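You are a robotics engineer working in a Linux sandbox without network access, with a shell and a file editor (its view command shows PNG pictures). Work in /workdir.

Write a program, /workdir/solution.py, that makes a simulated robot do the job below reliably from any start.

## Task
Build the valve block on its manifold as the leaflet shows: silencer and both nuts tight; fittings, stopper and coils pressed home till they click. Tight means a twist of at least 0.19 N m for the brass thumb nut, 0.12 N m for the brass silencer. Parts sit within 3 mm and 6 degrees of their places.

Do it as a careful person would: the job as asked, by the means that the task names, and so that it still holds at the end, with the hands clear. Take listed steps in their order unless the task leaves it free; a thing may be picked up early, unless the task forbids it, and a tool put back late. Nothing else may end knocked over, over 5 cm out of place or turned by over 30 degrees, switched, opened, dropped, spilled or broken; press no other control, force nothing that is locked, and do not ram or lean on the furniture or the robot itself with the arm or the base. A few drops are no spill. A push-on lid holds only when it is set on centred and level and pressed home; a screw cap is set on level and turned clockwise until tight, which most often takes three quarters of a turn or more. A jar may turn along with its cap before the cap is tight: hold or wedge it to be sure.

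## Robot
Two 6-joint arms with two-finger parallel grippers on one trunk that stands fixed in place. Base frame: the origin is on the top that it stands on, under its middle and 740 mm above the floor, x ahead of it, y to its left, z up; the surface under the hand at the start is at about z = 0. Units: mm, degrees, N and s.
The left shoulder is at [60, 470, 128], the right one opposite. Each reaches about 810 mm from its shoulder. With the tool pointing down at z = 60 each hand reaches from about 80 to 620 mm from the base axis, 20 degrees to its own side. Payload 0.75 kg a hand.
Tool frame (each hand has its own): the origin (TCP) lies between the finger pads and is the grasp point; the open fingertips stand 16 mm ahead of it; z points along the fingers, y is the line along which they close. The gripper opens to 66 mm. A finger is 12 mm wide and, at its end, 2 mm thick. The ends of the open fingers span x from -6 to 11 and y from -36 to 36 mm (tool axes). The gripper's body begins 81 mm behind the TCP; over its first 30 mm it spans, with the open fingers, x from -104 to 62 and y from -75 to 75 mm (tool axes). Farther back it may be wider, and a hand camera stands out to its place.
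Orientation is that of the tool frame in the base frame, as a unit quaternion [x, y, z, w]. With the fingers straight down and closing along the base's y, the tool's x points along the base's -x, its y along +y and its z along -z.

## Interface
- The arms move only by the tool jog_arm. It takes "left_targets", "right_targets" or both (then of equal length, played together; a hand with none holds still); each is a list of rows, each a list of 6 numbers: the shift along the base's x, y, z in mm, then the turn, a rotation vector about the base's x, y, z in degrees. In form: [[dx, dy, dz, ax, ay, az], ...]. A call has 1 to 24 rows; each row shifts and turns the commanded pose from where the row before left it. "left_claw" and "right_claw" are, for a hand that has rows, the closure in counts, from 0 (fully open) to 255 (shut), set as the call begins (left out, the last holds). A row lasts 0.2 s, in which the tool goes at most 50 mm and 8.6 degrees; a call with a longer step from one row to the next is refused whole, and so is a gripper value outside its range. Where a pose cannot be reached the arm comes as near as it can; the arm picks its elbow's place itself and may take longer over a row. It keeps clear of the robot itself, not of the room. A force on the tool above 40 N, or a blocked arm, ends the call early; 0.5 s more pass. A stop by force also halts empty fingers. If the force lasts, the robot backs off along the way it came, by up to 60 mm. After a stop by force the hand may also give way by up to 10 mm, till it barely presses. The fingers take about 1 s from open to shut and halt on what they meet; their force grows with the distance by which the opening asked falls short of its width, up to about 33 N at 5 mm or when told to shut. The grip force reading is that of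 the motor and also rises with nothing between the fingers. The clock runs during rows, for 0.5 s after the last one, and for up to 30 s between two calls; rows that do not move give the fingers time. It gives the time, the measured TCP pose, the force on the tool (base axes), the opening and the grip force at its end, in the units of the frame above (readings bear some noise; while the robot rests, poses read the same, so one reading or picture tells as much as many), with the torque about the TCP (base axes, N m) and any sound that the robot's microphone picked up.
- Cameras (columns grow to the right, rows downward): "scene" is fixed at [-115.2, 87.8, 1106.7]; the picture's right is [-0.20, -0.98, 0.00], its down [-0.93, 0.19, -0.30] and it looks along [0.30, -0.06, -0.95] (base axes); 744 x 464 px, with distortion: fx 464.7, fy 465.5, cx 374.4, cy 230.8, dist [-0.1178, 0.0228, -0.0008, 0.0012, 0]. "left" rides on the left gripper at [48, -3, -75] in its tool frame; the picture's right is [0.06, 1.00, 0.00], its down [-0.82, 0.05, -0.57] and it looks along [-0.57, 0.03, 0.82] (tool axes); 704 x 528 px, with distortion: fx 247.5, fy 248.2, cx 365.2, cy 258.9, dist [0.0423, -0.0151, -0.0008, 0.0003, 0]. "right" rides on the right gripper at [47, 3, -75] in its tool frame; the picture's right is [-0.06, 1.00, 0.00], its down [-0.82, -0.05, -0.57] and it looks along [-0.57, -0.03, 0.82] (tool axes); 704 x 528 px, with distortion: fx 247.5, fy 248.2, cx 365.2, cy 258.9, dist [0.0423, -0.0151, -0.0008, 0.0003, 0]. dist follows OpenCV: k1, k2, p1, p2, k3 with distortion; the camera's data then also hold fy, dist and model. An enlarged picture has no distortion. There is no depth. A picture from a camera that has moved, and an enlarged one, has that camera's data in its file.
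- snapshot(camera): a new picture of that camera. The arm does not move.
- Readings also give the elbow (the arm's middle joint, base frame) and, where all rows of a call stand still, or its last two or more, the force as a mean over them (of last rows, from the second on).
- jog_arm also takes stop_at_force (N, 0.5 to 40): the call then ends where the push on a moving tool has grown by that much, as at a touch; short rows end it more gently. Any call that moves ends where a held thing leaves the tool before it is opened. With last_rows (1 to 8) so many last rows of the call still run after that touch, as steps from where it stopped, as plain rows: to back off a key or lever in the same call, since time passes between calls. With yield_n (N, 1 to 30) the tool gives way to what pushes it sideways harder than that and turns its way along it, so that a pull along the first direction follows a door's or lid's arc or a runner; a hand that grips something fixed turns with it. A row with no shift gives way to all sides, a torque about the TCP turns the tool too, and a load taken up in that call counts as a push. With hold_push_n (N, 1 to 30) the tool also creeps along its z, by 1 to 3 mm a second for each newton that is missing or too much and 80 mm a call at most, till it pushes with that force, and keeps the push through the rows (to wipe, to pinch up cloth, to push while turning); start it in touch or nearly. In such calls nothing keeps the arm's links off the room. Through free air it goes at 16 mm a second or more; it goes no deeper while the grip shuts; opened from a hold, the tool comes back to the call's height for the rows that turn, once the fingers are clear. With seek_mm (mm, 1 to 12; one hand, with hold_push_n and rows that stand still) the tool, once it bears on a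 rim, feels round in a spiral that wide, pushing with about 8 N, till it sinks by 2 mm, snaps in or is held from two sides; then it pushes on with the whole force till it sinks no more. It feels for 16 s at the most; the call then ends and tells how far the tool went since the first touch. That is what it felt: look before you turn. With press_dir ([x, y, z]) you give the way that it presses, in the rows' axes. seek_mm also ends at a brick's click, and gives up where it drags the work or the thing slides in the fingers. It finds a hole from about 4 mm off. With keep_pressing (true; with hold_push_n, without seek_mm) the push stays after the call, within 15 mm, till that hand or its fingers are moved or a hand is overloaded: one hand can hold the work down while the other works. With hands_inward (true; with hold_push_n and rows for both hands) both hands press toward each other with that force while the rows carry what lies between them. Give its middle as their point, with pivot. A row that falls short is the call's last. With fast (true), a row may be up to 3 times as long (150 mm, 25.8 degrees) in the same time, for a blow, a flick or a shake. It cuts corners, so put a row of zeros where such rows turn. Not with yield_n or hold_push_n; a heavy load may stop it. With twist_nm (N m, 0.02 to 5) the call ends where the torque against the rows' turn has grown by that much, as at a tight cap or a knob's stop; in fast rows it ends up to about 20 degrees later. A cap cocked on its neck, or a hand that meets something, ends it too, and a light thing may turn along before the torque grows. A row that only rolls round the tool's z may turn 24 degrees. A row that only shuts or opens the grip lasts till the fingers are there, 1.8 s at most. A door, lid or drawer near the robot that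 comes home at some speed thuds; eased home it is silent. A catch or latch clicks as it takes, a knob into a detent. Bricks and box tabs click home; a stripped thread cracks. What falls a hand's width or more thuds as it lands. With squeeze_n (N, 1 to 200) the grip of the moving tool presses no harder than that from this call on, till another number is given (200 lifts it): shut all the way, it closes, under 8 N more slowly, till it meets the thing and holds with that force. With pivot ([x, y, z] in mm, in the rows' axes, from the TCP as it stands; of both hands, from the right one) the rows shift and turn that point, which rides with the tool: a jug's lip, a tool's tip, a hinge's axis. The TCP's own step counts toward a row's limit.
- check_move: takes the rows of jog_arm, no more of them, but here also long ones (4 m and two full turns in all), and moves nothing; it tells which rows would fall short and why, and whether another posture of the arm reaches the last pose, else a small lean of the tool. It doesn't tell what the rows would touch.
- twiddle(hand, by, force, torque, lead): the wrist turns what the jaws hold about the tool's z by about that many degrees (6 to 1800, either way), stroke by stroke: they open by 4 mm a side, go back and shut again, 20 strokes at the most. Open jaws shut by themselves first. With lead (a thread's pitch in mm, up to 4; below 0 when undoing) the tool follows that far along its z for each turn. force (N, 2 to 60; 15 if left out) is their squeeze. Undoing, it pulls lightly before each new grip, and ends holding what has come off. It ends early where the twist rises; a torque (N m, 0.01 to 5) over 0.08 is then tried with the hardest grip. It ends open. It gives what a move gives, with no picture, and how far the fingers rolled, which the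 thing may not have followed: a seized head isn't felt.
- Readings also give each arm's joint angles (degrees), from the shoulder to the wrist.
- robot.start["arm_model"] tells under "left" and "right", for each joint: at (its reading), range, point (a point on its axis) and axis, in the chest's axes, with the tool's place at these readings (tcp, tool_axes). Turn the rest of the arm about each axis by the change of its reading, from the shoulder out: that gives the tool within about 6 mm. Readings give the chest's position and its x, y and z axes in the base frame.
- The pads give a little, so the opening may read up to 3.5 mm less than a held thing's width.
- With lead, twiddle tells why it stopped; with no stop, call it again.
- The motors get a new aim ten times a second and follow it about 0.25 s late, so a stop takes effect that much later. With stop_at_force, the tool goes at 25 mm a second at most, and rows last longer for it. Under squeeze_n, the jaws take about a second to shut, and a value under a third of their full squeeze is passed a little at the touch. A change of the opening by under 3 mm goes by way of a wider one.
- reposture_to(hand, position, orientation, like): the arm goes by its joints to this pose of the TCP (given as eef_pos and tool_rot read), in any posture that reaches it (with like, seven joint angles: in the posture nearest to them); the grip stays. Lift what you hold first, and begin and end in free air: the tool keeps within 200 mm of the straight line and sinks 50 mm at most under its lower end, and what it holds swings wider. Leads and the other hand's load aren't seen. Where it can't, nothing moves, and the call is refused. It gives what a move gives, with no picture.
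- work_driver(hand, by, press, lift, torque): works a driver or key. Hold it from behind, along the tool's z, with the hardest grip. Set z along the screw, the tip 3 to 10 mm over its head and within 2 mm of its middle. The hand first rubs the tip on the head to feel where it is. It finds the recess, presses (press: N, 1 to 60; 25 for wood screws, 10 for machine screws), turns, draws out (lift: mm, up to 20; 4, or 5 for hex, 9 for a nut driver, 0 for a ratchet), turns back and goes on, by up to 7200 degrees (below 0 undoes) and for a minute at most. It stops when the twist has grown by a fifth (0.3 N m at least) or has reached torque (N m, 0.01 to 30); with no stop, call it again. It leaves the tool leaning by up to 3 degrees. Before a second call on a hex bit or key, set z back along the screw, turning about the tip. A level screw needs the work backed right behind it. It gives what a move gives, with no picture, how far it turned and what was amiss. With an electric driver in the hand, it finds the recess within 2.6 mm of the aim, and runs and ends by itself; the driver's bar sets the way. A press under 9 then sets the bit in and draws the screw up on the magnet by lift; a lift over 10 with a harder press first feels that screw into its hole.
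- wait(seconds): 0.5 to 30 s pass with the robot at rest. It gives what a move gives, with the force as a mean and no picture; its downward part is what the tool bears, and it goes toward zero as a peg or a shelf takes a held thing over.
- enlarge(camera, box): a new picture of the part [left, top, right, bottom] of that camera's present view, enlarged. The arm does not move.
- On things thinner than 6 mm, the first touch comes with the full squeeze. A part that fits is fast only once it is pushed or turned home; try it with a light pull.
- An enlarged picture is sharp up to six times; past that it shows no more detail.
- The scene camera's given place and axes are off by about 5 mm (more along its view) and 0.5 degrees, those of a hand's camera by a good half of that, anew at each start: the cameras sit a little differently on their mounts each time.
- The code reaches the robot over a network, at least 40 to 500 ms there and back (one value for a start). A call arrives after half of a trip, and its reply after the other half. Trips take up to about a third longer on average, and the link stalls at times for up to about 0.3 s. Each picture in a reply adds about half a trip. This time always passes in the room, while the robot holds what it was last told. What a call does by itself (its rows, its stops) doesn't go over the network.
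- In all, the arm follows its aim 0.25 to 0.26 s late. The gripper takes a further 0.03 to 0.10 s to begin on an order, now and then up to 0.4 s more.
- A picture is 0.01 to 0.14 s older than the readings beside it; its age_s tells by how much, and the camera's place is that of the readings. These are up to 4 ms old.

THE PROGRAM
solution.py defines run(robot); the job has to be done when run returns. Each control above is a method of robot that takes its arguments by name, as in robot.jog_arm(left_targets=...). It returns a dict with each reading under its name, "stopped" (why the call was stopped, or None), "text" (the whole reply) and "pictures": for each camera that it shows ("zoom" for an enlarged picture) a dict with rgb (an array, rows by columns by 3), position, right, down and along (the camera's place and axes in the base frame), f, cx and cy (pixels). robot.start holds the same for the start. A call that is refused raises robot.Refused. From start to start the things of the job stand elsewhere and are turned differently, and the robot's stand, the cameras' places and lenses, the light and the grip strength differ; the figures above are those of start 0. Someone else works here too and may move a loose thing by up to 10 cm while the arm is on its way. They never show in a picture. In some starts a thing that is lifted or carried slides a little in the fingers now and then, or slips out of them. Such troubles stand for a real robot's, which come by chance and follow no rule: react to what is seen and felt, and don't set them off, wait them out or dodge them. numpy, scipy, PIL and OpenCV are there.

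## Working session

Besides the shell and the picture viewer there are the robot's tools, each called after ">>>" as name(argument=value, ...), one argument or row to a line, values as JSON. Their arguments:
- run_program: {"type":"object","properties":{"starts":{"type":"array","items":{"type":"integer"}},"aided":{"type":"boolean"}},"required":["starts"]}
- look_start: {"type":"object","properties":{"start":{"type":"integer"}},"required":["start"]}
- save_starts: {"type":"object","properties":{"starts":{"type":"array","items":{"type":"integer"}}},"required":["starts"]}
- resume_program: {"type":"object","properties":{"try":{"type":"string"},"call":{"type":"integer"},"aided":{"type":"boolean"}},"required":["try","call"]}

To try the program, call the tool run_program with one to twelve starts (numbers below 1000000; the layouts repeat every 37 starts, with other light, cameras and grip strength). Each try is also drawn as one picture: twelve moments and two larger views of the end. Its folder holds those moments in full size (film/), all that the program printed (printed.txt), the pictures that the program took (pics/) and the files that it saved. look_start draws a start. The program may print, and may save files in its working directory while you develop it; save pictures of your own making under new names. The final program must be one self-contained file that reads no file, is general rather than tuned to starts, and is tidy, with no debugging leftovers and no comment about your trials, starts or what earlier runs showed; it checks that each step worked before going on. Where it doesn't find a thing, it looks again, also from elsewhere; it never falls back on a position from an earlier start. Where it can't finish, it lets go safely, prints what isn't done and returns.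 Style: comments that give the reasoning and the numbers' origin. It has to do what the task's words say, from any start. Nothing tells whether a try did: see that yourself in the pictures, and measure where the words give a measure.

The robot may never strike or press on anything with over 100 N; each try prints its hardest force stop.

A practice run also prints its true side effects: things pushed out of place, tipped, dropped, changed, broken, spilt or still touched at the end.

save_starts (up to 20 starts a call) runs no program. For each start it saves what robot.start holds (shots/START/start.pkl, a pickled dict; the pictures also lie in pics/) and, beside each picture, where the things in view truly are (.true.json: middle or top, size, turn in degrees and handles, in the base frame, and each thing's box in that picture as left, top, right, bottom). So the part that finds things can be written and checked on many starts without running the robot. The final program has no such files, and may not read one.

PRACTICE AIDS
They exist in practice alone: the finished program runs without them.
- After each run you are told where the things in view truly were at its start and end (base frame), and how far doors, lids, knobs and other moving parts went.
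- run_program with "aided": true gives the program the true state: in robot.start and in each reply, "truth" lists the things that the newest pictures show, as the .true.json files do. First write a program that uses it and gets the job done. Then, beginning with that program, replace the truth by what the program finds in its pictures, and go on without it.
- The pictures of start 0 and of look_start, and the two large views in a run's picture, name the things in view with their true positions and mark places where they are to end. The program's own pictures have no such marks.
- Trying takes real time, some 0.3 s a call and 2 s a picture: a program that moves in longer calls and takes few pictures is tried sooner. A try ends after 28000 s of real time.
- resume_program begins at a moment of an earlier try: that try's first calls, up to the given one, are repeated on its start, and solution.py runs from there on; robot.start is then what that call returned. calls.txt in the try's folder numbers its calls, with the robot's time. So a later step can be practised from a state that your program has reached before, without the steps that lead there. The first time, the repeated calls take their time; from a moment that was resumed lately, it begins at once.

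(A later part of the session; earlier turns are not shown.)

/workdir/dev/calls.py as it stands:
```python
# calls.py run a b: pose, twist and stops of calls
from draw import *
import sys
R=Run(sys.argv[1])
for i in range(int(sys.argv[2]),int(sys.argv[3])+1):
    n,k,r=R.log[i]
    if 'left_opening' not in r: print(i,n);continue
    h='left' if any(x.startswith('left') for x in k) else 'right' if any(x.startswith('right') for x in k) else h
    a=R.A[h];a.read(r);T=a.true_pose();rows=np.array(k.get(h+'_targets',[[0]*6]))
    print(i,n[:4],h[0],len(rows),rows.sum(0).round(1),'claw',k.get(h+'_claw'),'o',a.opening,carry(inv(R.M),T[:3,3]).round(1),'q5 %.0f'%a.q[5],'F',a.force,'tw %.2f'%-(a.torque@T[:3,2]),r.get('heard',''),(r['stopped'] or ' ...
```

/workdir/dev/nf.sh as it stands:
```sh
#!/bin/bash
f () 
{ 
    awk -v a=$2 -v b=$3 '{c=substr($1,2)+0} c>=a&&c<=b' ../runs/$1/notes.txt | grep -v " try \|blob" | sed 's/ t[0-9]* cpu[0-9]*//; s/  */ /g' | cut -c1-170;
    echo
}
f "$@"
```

```bash
cd /workdir/dev; python3 calls.py 031_start204 718 724 | cut -c1-200;  python3 calls.py 031_start205 514 520 | cut -c1-200; python3 calls.py 031_start205 550 557 | cut -c1-200; python3 calls.py 031_start205 732 738 | cut -c1-200; python3 calls.py 031_start206 630 637 | cut -c1-200; ./nf.sh 031_start206 628 680 | grep -v sight
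```

```text
718 jog_ l 1 [0. 0. 0. 0. 0. 0.] claw 255 o 21.0 [-51.2 343.8   7.8] q5 13 F [ 1.1 -2.3  0.9] tw 0.02  
719 jog_ l 6 [-1.1 -0.8 44.3 -0.4  0.5 -0.3] claw 255 o 21.0 [-51.5 344.5  52.9] q5 12 F [ 1.6 -2.7 -0.3] tw 0.06  
720 check_move
721 jog_ l 17 [  53.7 -402.6   32.9    1.3    2.3   40.8] claw 255 o 0.0 [ 22.  230.8 144.8] q5 -14 F [ 4.8 -3.8  1.7] tw 0.10  stopped in row 9 (left hand): the held thing left the tool; 
722 wait l 1 [0 0 0 0 0 0] claw None o 0.0 [ 20.8 232.1 143.8] q5 -13 F [ 3.2 -4.7  2.1] tw 0.09  
723 jog_ l 1 [0. 0. 0. 0. 0. 0.] claw 224 o 8.1 [ 21.1 232.5 144. ] q5 -13 F [ 5.8 -3.   0.4] tw -0.07  
724 jog_ l 6 [-0.1 -0.5 45.9 -0.  -0.1 -0.8] claw 224 o 8.1 [ 20.7 232.5 191. ] q5 -13 F [ 0.  -0.9  0.3] tw 0.05  
514 jog_ l 5 [  0.1  -0.1 -10.2   0.    0.   -0. ] claw 0 o 65.8 [-103.3  306.     2.4] q5 132 F [ 0.8 -0.1 -1.5] tw -0.08  
515 jog_ l 1 [0. 0. 0. 0. 0. 0.] claw 255 o 55.0 [-103.4  305.8    2.6] q5 132 F [-1.2  0.3 -0.2] tw 0.03  
516 jog_ l 6 [-2.2  0.6 44.6  0.2  0.2 -0.3] claw 255 o 55.0 [-104.3  304.9   47.7] q5 132 F [ 2.7 -1.1 -0.8] tw -0.08  
517 jog_ l 19 [ 102.2 -244.6   30.1   -4.1    2.3   88.5] claw 255 o 0.0 [-34.9 174.3 117.1] q5 82 F [ 5.3 -8.   0.3] tw 0.10  stopped in row 11 (left hand): the held thing left the tool;
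518 wait l 1 [0 0 0 0 0 0] claw None o 0.0 [-35.2 175.6 116.7] q5 82 F [ 5.5 -8.4  0.9] tw 0.14  
519 jog_ l 1 [0. 0. 0. 0. 0. 0.] claw 224 o 7.9 [-35.4 175.9 116.8] q5 82 F [ 5.7 -8.3  0.5] tw 0.11  
520 jog_ l 6 [-1.4 -0.4 43.6 -0.1  0.2  0.2] claw 224 o 7.9 [-36.  175.  160.5] q5 82 F [ 5.2 -6.4  2.1] tw 0.10  
550 snapshot
551 enlarge
552 jog_ l 5 [  0.4   1.4 -30.7  -0.1  -0.2   0. ] claw 0 o 65.9 [ 14.8 294.6  17.5] q5 133 F [-1.3 -0.5 -1.8] tw 0.01  
553 jog_ l 6 [ -1.   -3.1 -16.5  -0.   -0.    0. ] claw 0 o 65.9 [ 15.8 293.9   0.8] q5 125 F [ 1.9 -1.8 -2.3] tw 0.07  
554 jog_ l 1 [0. 0. 0. 0. 0. 0.] claw 255 o 55.1 [ 15.7 293.4   1. ] q5 126 F [ 4.1 -2.6  0.2] tw -0.02  
555 jog_ l 6 [ 0.6  2.4 44.8  0.3 -0.   0.3] claw 255 o 0.0 [ 14.1 294.6  44.2] q5 134 F [-0.8  0.2 -0.1] tw -0.00  stopped in row 6 (left hand): the held thing left the tool; 
556 wait l 1 [0 0 0 0 0 0] claw None o 0.0 [ 14.1 294.6  44.2] q5 134 F [-0.8  1.2 -0.5] tw -0.00  
557 jog_ l 1 [0. 0. 0. 0. 0. 0.] claw 224 o 8.2 [ 14.2 294.6  44.2] q5 134 F [-1.3  1.1 -0.4] tw -0.03  
732 enlarge
733 jog_ l 5 [  0.2  -0.4 -35.3  -0.    0.   -0. ] claw 93 o 41.9 [-156.3   49.6    8. ] q5 1 F [-0.2  3.2  0. ] tw -0.04  
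734 jog_ l 5 [ -0.   -0.  -10.3  -0.    0.   -0. ] claw 93 o 41.9 [-157.9   50.4   -3.9] q5 1 F [ 0.6  0.1 -0.6] tw 0.03  
735 jog_ l 1 [0. 0. 0. 0. 0. 0.] claw 255 o 24.3 [-157.8   49.9   -3.9] q5 1 F [ 2.2 -5.3  0.3] tw 0.01  
736 jog_ l 6 [ 0.3  0.9 44.9 -0.2 -0.   0.2] claw 255 o 0.2 [-158.5   51.9   40.1] q5 1 F [ 0.5  0.9 -1.8] tw -0.03  
737 jog_ l 1 [0. 0. 0. 0. 0. 0.] claw 223 o 8.0 [-158.5   52.7   40.1] q5 1 F [-1.4  5.4 -2. ] tw 0.02  
738 jog_ l 6 [-0.9  3.8 44.   0.6  0.1  0. ] claw 223 o 8.0 [-159.2   54.8   84.3] q5 1 F [-0.4  1.2 -0.4] tw 0.12  
630 enlarge
631 jog_ l 5 [ -0.6   0.5 -34.3  -0.2   0.2   0. ] claw 0 o 65.8 [-16.9 263.   12.2] q5 81 F [-0.4  0.1 -1.6] tw 0.00  
632 jog_ l 5 [ 0.7 -0.2 -9.9  0.   0.   0. ] claw 0 o 65.8 [-15.4 261.9   4. ] q5 82 F [-1.3  0.  -0.4] tw -0.03  
633 jog_ l 1 [0. 0. 0. 0. 0. 0.] claw 255 o 55.4 [-15.3 262.6   4.1] q5 81 F [-0.1 -0.4  0.1] tw 0.02  
634 jog_ l 6 [-0.5  0.3 45.7  0.   0.1 -0. ] claw 255 o 0.0 [-14.8 263.3  49.6] q5 81 F [-0.9  0.6 -0.6] tw 0.03  stopped in row 6 (left hand): the held thing left the tool; 
635 wait l 1 [0 0 0 0 0 0] claw None o 0.0 [-14.7 263.4  49.7] q5 81 F [-1.2  0.3  0. ] tw 0.03  
636 jog_ l 1 [0. 0. 0. 0. 0. 0.] claw 224 o 8.3 [-14.6 263.6  49.7] q5 81 F [ 0.9  0.3 -0.2] tw -0.07  
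637 jog_ l 6 [-0.6 -0.  45.3 -0.1 -0.1 -0.1] claw 224 o 8.3 [-16.1 263.6  93.3] q5 81 F [-2.1 -0.1 -1. ] tw 0.07  
c630 pinpoint blanking block 0.83 0.86 @(344.3 340.5 -0.3 h166 t1) [ 0.73 0. 0.74 0.29 -0.1 0.01]
c633 gripped blanking block [-0.42 0.12 -0.31] 55.40 22.90
c635 TROUBLE the blanking block slipped out of the fingers
c641 == blanking block blanking block @(346.9 341.8 -0.7 h164 t1) left lean 0.00 w 56 cost 6.01 home
c643 TROUBLE the blanking block is gone from its place
c649 == blanking block blanking block @(377.7 409.3 -1.0 h157 t0) left lean 0.00 w 56 cost 5.90 home
c652 pinpoint blanking block 0.76 0.96 @(377.7 410.0 -0.7 h157 t0) [ 0.34 -0.45 0.33 -0.66 -0.01 0.22]
c655 gripped blanking block [-1.26 -0.23 -0.7 ] 55.30 22.50
c659 in hand blanking block 0.73 407 [-0. 0.14 -0.03 -1. 1.52 0.09] 55.30
c663 centred [ 0.15 -0.49 8.89 0.33 -0.05 -0.05]
c665 felt True [-0.31 -0.9 2.2 0.78 0.39 -0.06] tool [-0.9 -0.31 0.02] 0 [-0.3 -0.9 4.8]
c666 sunk [ 0.39 -1.54 0.69 -0.06 0.12 -0.23]
c667 in hand blanking block 0.72 335 [ 0.21 0.2 -0.16 -1.27 -3.23 -0.73] 55.30
c667 before release [ 1.02 -1.71 0.04 -3.19 -1.1 0.64]
c667 pressed True [ 1.02 -1.71 0.04 -3.19 -1.1 0.64] 
c672 height blanking block 0.80 348 0.00 [ 0.45 -0.37 -0.09 -0.47 0.45 -0.46]
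c672 == strap strap @(431.7 362.1 -0.4 h177 t0) left lean 0.00 w 18 cost 4.10 home
c675 pinpoint strap 0.95 0.42 @(431.3 363.5 0.7 h177 t0) [ 0.45 -1.4 1.11 -0.05 0. 0.04]
c678 gripped strap [-0.07 -0.83 -0.32] 17.70 22.90
```

```bash
cd /workdir; ls; wc -l src/*; cat dev/drop.py
```

```text
bak
dev
pics
runs
shots
solution.py
src
start0
tools
   123 src/a_geometry.py
   261 src/b_arm.py
   227 src/c_shapes.py
   263 src/d_vision.py
   300 src/e_cell.py
   547 src/f_find.py
   293 src/g_plan.py
   216 src/h_feel.py
   442 src/i_job.py
  2672 total
import traceback
_run=run;_init=Job.__init__;JOBS=[]
def _keep(self,robot): _init(self,robot);JOBS.append(self)
Job.__init__=_keep
_fill=Job.fill
def _fill2(self,seat):
    dump_cal(self.cell);dump_cal(self.cell,'state_%d.pkl'%(len(self.cell.robot.log)-1));self.cell.robot.save();_fill(self,seat)
Job.fill=_fill2
_print=print
def print(*a,**k):
    if k or a[0].startswith(('Stopped','The ','Not done')): _print(*a,**k)
def run(robot):
    robot=Log(robot)
    try: _run(robot)
    except Exception: traceback.print_exc(file=NOTES);NOTES.flush();_print('CRASH')
    finally:
        robot.save()
        if JOBS and JOBS[0].cell.manifold: dump_cal(JOBS[0].cell)

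# ---- stress test of the recovery: let go of parts in mid-carry (practice only) ----
STRESS=dict(share=0.45,first=0.4,armed=False,rng=None)
_go=Cell.go
def _go2(self,arm,goal):
    if arm.held and STRESS['armed'] and not np.isnan(goal).any():
        rng=STRESS['rng']
        if rng.random()<STRESS['first']:
            STRESS['armed']=False;T=arm.true_pose()
            for _ in range(8):
                a=rng.uniform(0,7);G=pose(T[:3,3],rot(vec(np.cos(a),np.sin(a),0)*rng.uniform(20,50)*(1 if arm.held.kind is not STRAP else .2))@T[:3,:3])
                if arm.margin(arm.joints_for(G))>5 and self.room(arm.held).clearance(G,arm.opening,arm.load(np.eye(4)))>5 and not self.toward_body(arm,G).any(): arm.line(G,10);break
            self.note("DROP",arm.held.name,inv(self.manifold.T)@arm.true_pose()@arm.hold)
            arm.grip(min(arm.width+6,66));arm.grip(0);arm.grip(0)
            self.note("DROP did not fall")
        path=self.route(arm,goal)
        near=[k for k,q in enumerate(path) if (abs(carry(inv(self.manifold.T),arm.true_pose(q)[:3,3])[:2]-(-15,0))<(75,140)).all()]
        k=int(rng.choice(near)) if near and rng.random()<0.9 else int(rng.integers(len(path)))
        STRESS['armed']=False
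        arm.follow(path[:k+1])
        self.note("DROP",arm.held.name,inv(self.manifold.T)@arm.true_pose()@arm.hold)
        arm.set_claw(min(arm.width+3,66));arm.follow(path[k:k+3]);arm.grip(0);arm.grip(0)
        self.note("DROP did not fall")
    _go(self,arm,goal)
Cell.go=_go2
def _tighten(self,seat):
    seat.fast=True;seat.skip=True
    return None
_finish=Job.finish
def _finish2(self,seat,arm):
    if seat.thread:
        self.inspect(seat,arm);seat.done=True
    else: _finish(self,seat,arm)
Job.finish=_finish2
_fill3=Job.fill
_fetch=Job.fetch
class GiveUp(Exception): pass
def _fetch2(self,seat):
    seat.tries=getattr(seat,'tries',0)+1
    if seat.tries>7 or getattr(seat,'unfound',0)>0: raise GiveUp()
    try: return _fetch(self,seat)
    except Trouble as t:
        if isinstance(t,Missing): seat.unfound=getattr(seat,'unfound',0)+1
        raise
Job.fetch=_fetch2
def _fill4(self,seat):
    if STRESS['rng'] is None: STRESS['rng']=np.random.default_rng(int(abs(sum(self.cell.robot.start['left_eef_pos'])*1000))+SALT)
    STRESS['armed']=STRESS['rng'].random()<STRESS['share']
    try: _fill3(self,seat)
    except GiveUp:
        self.cell.note("TROUBLE GAVE UP",seat.name)
        if seat.kind in (SEAL,STRAP,*VALVES): raise Trouble('gave up')
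Job.fill=_fill4
SALT=2

_study=Finder.study
def _study2(self,kind,point,guess=None):
    c0=len(self.cell.robot.log);things=[(t.name,t.T.copy()) for t in self.cell.things]
    _study(self,kind,point,guess)
    pickle.dump(dict(kind=kind.name,point=point,guess=guess,things=things,calls=(c0,len(self.cell.robot.log)),greys={a.hand:g for a,g in self.greys.items()}),open('study_%d.pkl'%c0,'wb'))
    self.cell.robot.save()
Finder.study=_study2
```

```bash
cd /workdir; cat src/a_geometry.py src/b_arm.py
```

```text
import collections
import functools
import itertools
import re

import cv2
import numpy as np
from scipy.ndimage import maximum_filter1d
from scipy.optimize import least_squares
from scipy.spatial import ConvexHull, cKDTree
from scipy.spatial.transform import Rotation

# ----------------------------------------------------------------------------------------------
# Geometry. Lengths are mm, angles degrees; a pose is a 4x4 matrix.
# ----------------------------------------------------------------------------------------------

RAD = np.pi / 180
EX, EY, EZ = np.eye(3)
DOWN = np.diag([-1.0, 1.0, -1.0])  # the tool pointing straight down, closing along the base's y


class Trouble(Exception):
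    """A step did not work; the message says what was seen or felt."""


class Dropped(Trouble):
    """The fingers have shut on nothing."""


class Changed(Trouble):
    """Things are not where the plan took them to be."""


class Missing(Trouble):
    """A part is nowhere to be seen."""


def vec(*values):
    return np.array(values, float)


def norm(v):
    return float(np.linalg.norm(v))


def unit(v):
    return v / np.maximum(np.linalg.norm(v, axis=-1, keepdims=True), 1e-9)


def rot(rotvec):
    return cv2.Rodrigues(np.asarray(rotvec, float) * RAD)[0]


def turn_of(R):
    return cv2.Rodrigues(np.ascontiguousarray(R[:3, :3]))[0].ravel() / RAD


def quat_matrix(q):
    x, y, z, w = unit(np.asarray(q, float))
    K = np.array([[0, -z, y], [z, 0, -x], [-y, x, 0]])
    return np.eye(3) + 2 * w * K + 2 * K @ K


def pose(p=(0, 0, 0), R=None):
    T = np.eye(4)
    T[:3, 3] = p
    if R is not None:
        T[:3, :3] = R
    return T


def inv(T):
    return pose(-T[:3, :3].T @ T[:3, 3], T[:3, :3].T)


def carry(T, points):
    return np.asarray(points, float) @ T[:3, :3].T + T[:3, 3]


def shifted(T, shift):
    return pose(T[:3, 3] + shift, T[:3, :3])


def altered(T, change):
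    """T after a shift and a turn about its own origin, both given along its own axes."""
    return T @ pose(change[:3], rot(change[3:]))


def change_between(A, B):
    """The change for which altered(A, change) is B."""
    D = inv(A) @ B
    return np.r_[D[:3, 3], turn_of(D)]


def step_between(A, B):
    """The shift and turn from A to B along the outer frame's axes, as in a row of jog_arm."""
    return np.r_[B[:3, 3] - A[:3, 3], turn_of(B[:3, :3] @ A[:3, :3].T)]


def angle_between(a, b):
    return float(np.arccos(np.clip(unit(a) @ unit(b), -1, 1)) / RAD)


def tilt_of(T):
    return angle_between(T[:3, 2], EZ)


def swing(a, b):
    """The smallest rotation that takes direction a to direction b."""
    return rot(unit(np.cross(a, b)) * angle_between(a, b))


def heading(v):
    return float(np.arctan2(v[1], v[0]) / RAD)


def wrap(angle):
    return (angle + 180) % 360 - 180


def around(point, radius):
    """The corners of a flat box about a point."""
    return point + np.array(list(itertools.product((-1, 1), (-1, 1), (-0.3, 0.3)))) * radius


# ----------------------------------------------------------------------------------------------
# The arms
# ----------------------------------------------------------------------------------------------

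# The joints are waist, shoulder, elbow, forearm roll, wrist pitch and wrist roll. Each acts as a
# spring with dry friction. These figures were measured by comparing commands with readings.
STICK = vec(0.27, 0.54, 0.43, 0.17, 0.14, 0.29)  # degrees by which a moving joint trails
SOFTNESS = vec(0.3, 0.24, 0.29, 1.5, 1.5, 2.0)  # degrees a joint yields per N m
SAG = vec(0.75, 0.53, 0.57) / 300  # degrees per mm of level upper arm / forearm / forearm (elbow)
OPEN = 66.0  # the gripper's full opening
TIP = 16.0  # the fingertips stand this far ahead of the TCP


class Chain:
    """Kinematics of an arm with a spherical wrist. Each link lies along its own x axis."""

    AXES = (2, 1, 1, 0, 1, 0)
    TOOL = np.array([[0.0, 0, 1], [0, 1, 0], [-1, 0, 0]])

    def __init__(self, start, hand):
        model = start["arm_model"][hand]
        chest = pose(start["chest position"], np.transpose(start["chest axes"]))
        real = [0, 1, 3, 4, 5, 6]  # the model's third joint is a dummy
        points = carry(chest, model["point"])[real]
        axes = (np.array(model["axis"]) @ chest[:3, :3].T)[real]
        self.first = chest @ pose(model["tcp"], rot(turn_of(np.transpose(model["tool_axes"]))))
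        self.shoulder = points[1]
        self.upper, self.fore = norm(points[2] - points[1]), norm(points[4] - points[2])
        self.palm = norm(self.first[:3, 3] - points[4])
        self.start = self.solve(self.first)
        self.sign = np.sign((self.forward(self.start)[2] * axes).sum(1))
        self.real, self.at = real, np.array(model["at"])[real]
        ends = self.start[:, None] + self.sign[:, None] * (np.array(model["range"])[real] - self.at[:, None])
        self.low, self.high = ends.min(1), ends.max(1)

    def from_readings(self, angles):
        return self.start + self.sign * (np.array(angles)[self.real] - self.at)

    def forward(self, q):
        """The tool's pose, and a point on each joint's axis and that axis."""
        R, p, points, axes = np.eye(3), self.shoulder, [], []
        for axis, angle, length in zip(self.AXES, q, (0, self.upper, self.fore, 0, 0, self.palm)):
            points.append(p)
            axes.append(R[:, axis])
            R = R @ rot(np.eye(3)[axis] * angle)
            p = p + R[:, 0] * length
        return pose(p, R @ self.TOOL), np.array(points), np.array(axes)

    def jacobian(self, q, point=None):
        """Shift (mm) of a point that rides with the tool, and the tool's turn, per joint degree."""
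        T, points, axes = self.forward(q)
        point = T[:3, 3] if point is None else point
        return np.vstack([np.cross(axes, point - points).T * RAD, axes.T])

    def solve(self, T):
        """The elbow-up joint angles for a tool pose or an array of them; NaN beyond the arm's length."""
        upper, fore = self.upper, self.fore
        wrist = T[..., :3, 3] - self.palm * T[..., :3, 2] - self.shoulder
        span = np.linalg.norm(wrist, axis=-1)
        span = np.where((abs(upper - fore) + 1 < span) & (span < upper + fore), span, np.nan)
        waist = np.arctan2(wrist[..., 1], wrist[..., 0])
        shoulder = -np.arcsin(wrist[..., 2] / span) - np.arccos((upper ** 2 + span ** 2 - fore ** 2) / (2 * upper * span))
        elbow = np.arccos((span ** 2 - upper ** 2 - fore ** 2) / (2 * upper * fore))
        cw, sw, cp, sp = np.cos(waist), np.sin(waist), np.cos(shoulder + elbow), np.sin(shoulder + elbow)
        forearm = np.stack([cw * cp, sw * cp, -sp, -sw, cw, 0 * sp, cw * sp, sw * sp, cp], -1)
        W = forearm.reshape(*span.shape, 3, 3) @ T[..., :3, :3] @ self.TOOL.T  # what the wrist must turn
        return np.stack([waist, shoulder, elbow, np.arctan2(W[..., 1, 0], -W[..., 2, 0]),
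                         np.arccos(np.clip(W[..., 0, 0], -1, 1)), np.arctan2(W[..., 0, 1], W[..., 0, 2])], -1) / RAD

    def droop(self, q):
        """What gravity does to shoulder and elbow: it grows with the links' level lengths."""
        upper, fore = self.upper * np.cos(q[1] * RAD), self.fore * np.cos((q[1] + q[2]) * RAD)
        return vec(0, SAG[0] * upper + SAG[1] * fore, SAG[2] * fore, 0, 0, 0)


class Arm:
    """One arm, moved by its joints so that friction, sag and the motors' offsets are made up for.

    q is what the motors read; aim is what they are told. The true pose is that of q + offset.
    """

    def __init__(self, robot, hand):
        self.robot, self.hand = robot, hand
        self.side = 1 if hand == "left" else -1
        self.chain = Chain(robot.start, hand)
        self.offset = np.zeros(6)
        self.given_mount = inv(self.chain.first) @ camera_pose(robot.start["pictures"][hand])
        self.mount = self.given_mount.copy()
        self.q = self.chain.start.copy()
        self.aim = self.q - self.chain.droop(self.q)
        self.unsure = 2.5  # mm by which the controller's own aim may differ from that
        self.reply = robot.start
        self.opening = OPEN
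        self.claw = 0
        self.why = ""  # the reason for the last stop
        self.sounds = ""
        self.held, self.hold, self.width = None, None, None  # the part in the fingers, its pose in the tool, its width

    # What the readings say

    def true_pose(self, q=None, offset=None):
        q = self.q if q is None else q
        offset = self.offset if offset is None else offset
        return self.chain.forward(q + offset)[0]

    def joints_for(self, T):
        """The readings at which the tool is truly at T."""
        return self.chain.solve(T) - self.offset

    def margin(self, q):
        """Degrees to the nearest joint limit; a nearly straight elbow or wrist counts as one."""
        low = np.maximum(self.chain.low, (-360, -360, 14, -360, 12, -360))
        return np.nan_to_num(np.minimum(q - low, self.chain.high - q).min(-1), nan=-1.0)

    def read(self, reply):
        """Blend joint angles and tool pose, each rounded in its own way, into one reading."""
        self.reply = reply
        q = self.chain.from_readings(reply[self.hand + "_joint angles"])
        told = pose(reply[self.hand + "_eef_pos"], quat_matrix(reply[self.hand + "_tool_rot"]))
        weight = 1 / vec(0.06, 0.06, 0.06, 0.04, 0.04, 0.04)
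        A = np.vstack([self.chain.jacobian(q) * weight[:, None], np.eye(6) / 0.03])
        b = np.r_[step_between(self.chain.forward(q)[0], told) * weight, np.zeros(6)]
        self.q = q + np.linalg.lstsq(A, b, rcond=None)[0]
        self.opening = reply[self.hand + "_opening"]
        self.sounds += reply.get("heard", "")
        self.force = np.array(reply[self.hand + "_wrist_force"])
        self.torque = np.array(reply[self.hand + "_ft_torque"])

    def read_camera(self, picture):
        """A picture tells where the arm has crept to since the last reading."""
        self.q = self.chain.solve(camera_pose(picture) @ inv(self.given_mount))

    def load(self, tool):
        """The solids that the hand holds, as (solid, pose), with the tool at the given pose."""
        return [(solid, tool @ self.hold) for solid in self.held.shape.solids] if self.held else []

    def bodies(self):
        """The upper arm, the forearm and the hand, as (solid, pose)."""
        T, points, _ = self.chain.forward(self.q + self.offset)
        links = [(LINK, pose(a, swing(EZ, b - a))) for a, b in (points[1:3], points[2:5:2])]
        return links + fingers_at(T, self.opening) + [(box, T) for box in HAND_BODY]

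    def find_aim(self):
        """After a call that moved the aim by itself, get it back from the motors' torques."""
        _, points, axes = self.chain.forward(self.q)
        torques = np.r_[np.cross(axes, points[4] - points)[:3] @ self.force / 1000, axes[3:] @ self.torque]
        self.aim, self.unsure = self.q - self.chain.droop(self.q) - SOFTNESS * torques, 6.0

    def correct_aim(self, errors, slid):
        """Joints that slid a good way end where they were led, give or take 0.35 degrees; the rest is the aim's error.

        The controller adds up steps of the tool, so that error is a pose and not a set of joint angles.
        """
        doubt = np.linalg.inv(self.chain.jacobian(self.aim)) * self.unsure * vec(1, 1, 1, 0.1, 0.1, 0.1)
        share = np.linalg.solve(doubt[slid].T @ doubt[slid] + 0.35 ** 2 * np.eye(6), doubt[slid].T @ np.clip(errors[slid], -1.5, 1.5))
        self.aim, self.unsure = self.aim + doubt @ share, max(1.0, 0.8 * self.unsure)

    # Motion

    def rest_aim(self, q):
        """The aim under which the joints bear no friction at q, and so do not creep."""
        return q - self.chain.droop(q)

    def push_aim(self, q, force, point=None):
        """The extra aim that makes the tool exert this force at a point, and no torque there."""
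        return SOFTNESS * (self.chain.jacobian(q, point)[:3].T @ force) / RAD / 1000

    def play(self, rows):
        """One call of jog_arm; tells whether it ran to its end."""
        self.read(self.robot.jog_arm(**{self.hand + "_targets": [[round(float(v), 3) for v in row] for row in rows],
                                        self.hand + "_claw": self.claw}))
        done = not self.reply["stopped"] and "out of reach" not in self.reply["text"]
        if not done:
            self.why = self.reply["stopped"] or "the pose is out of its reach"
            self.read(self.robot.wait(seconds=1.0))  # time for emptied fingers to shut
            self.find_aim()
        if self.held and self.opening < 4:
            raise Dropped("the %s slipped out of the fingers" % self.held.name)
        return done

    def send(self, aims):
        """Play joint aims, one a row; steps too long for one row are split."""
        rows = []
        for aim in aims:
            whole = step_between(self.chain.forward(self.aim)[0], self.chain.forward(aim)[0])
            count = int(max(norm(whole[:3]) / 44, norm(whole[3:]) / 7.8)) + 1  # limits: 50 mm, 8.6 deg
            stops = [self.chain.forward(self.aim + (aim - self.aim) * k / count)[0] for k in range(count + 1)]
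            rows += [step_between(a, b) for a, b in zip(stops, stops[1:])]
            self.aim = aim
        return all(self.play(part) for part in np.array_split(np.array(rows), -(-len(rows) // 24)))

    def roll(self, steps):
        """Turn the last joint alone, by these steps of 24 degrees at most. Gives the twist that it then exerts."""
        axis = self.chain.forward(self.aim)[0][:3, 2]
        self.aim = self.aim + vec(0, 0, 0, 0, 0, sum(steps))
        if not self.play([np.r_[0, 0, 0, axis * step] for step in [*steps, 0]]):
            raise Trouble("the %s wrist was stopped: %s" % (self.hand, self.why))
        return -self.torque @ axis

    def allows(self, stops, first=0):
        """Whether the controller, which keeps the arm off the robot's body, would let it go through these readings.

        Only the way from the stop of the index first on is judged.
        """
        aims, count = [self.aim, *map(self.rest_aim, stops)], 24 // len(stops)
        path = [self.aim] + [q for a, b in zip(aims, aims[1:]) for q in np.linspace(a, b, count + 1)[1:]]
        tools = [self.chain.forward(q)[0] for q in path]
        rows = [step_between(a, b).round(3).tolist() for a, b in zip(tools, tools[1:])]
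        text = self.robot.check_move(**{self.hand + "_targets": rows})["text"]
        return all(int(row) <= first * count for row in re.findall(r"\d+", text.split("(")[0]))

    def follow(self, path):
        """Go through joint readings in free air. Each joint is led by as much as it will trail."""
        aims, before, lead = [], self.q, np.zeros(6)
        for q in path:
            lead = np.where(abs(q - before) > 0.02, np.sign(q - before), lead)
            aims.append(self.rest_aim(q) + STICK * lead)
            before = q
        start, goal = self.q, path[-1]
        done = self.send(aims + [aims[-1], self.rest_aim(goal)])
        if done:
            self.correct_aim(self.q - goal, (abs(goal - start) > 1.0) & (abs(self.q - start) > 1.0))
        return done

    def sweep(self, start, goal, pace=40.0):
        """Joint readings from start to goal, pace mm (or 7 degrees) apart."""
        whole = step_between(self.true_pose(start), self.true_pose(goal))
        count = int(np.ceil(max(norm(whole[:3]) / pace, norm(whole[3:]) / 7, abs(goal - start).max() / 10)))
        return [start + (goal - start) * (k + 1) / count for k in range(count)] or [goal]

    def line(self, T, pace):
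        """Move straight to the true pose T, by pace mm a row."""
        start = self.true_pose()
        whole = step_between(start, T)
        count = int(max(norm(whole[:3]) / pace, norm(whole[3:]) / 7)) + 1
        path = [self.joints_for(pose(start[:3, 3] + whole[:3] * k / count, rot(whole[3:] * k / count) @ start[:3, :3]))
                for k in range(1, count + 1)]
        if np.isnan(path).any():
            raise Trouble("a straight move leaves the %s arm's reach" % self.hand)
        if not self.follow(path):
            raise Trouble("the %s arm was stopped: %s" % (self.hand, self.why))

    def rise(self, height):
        """Go straight up by so much, or as far as the arm reaches."""
        for lift in np.arange(height, 4, -5.0):
            if self.margin(self.joints_for(shifted(self.true_pose(), EZ * lift))) > -0.99:
                return self.line(shifted(self.true_pose(), EZ * lift), 12)

    def set_claw(self, opening):
        self.claw = int(round(np.clip(255 * (1 - opening / OPEN), 0, 255)))

    def grip(self, opening):
        self.set_claw(opening)
        self.send([self.aim])


def camera_pose(picture):
    axes = np.transpose([picture["right"], picture["down"], picture["along"]])
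    return pose(picture["position"], rot(turn_of(axes)))
```

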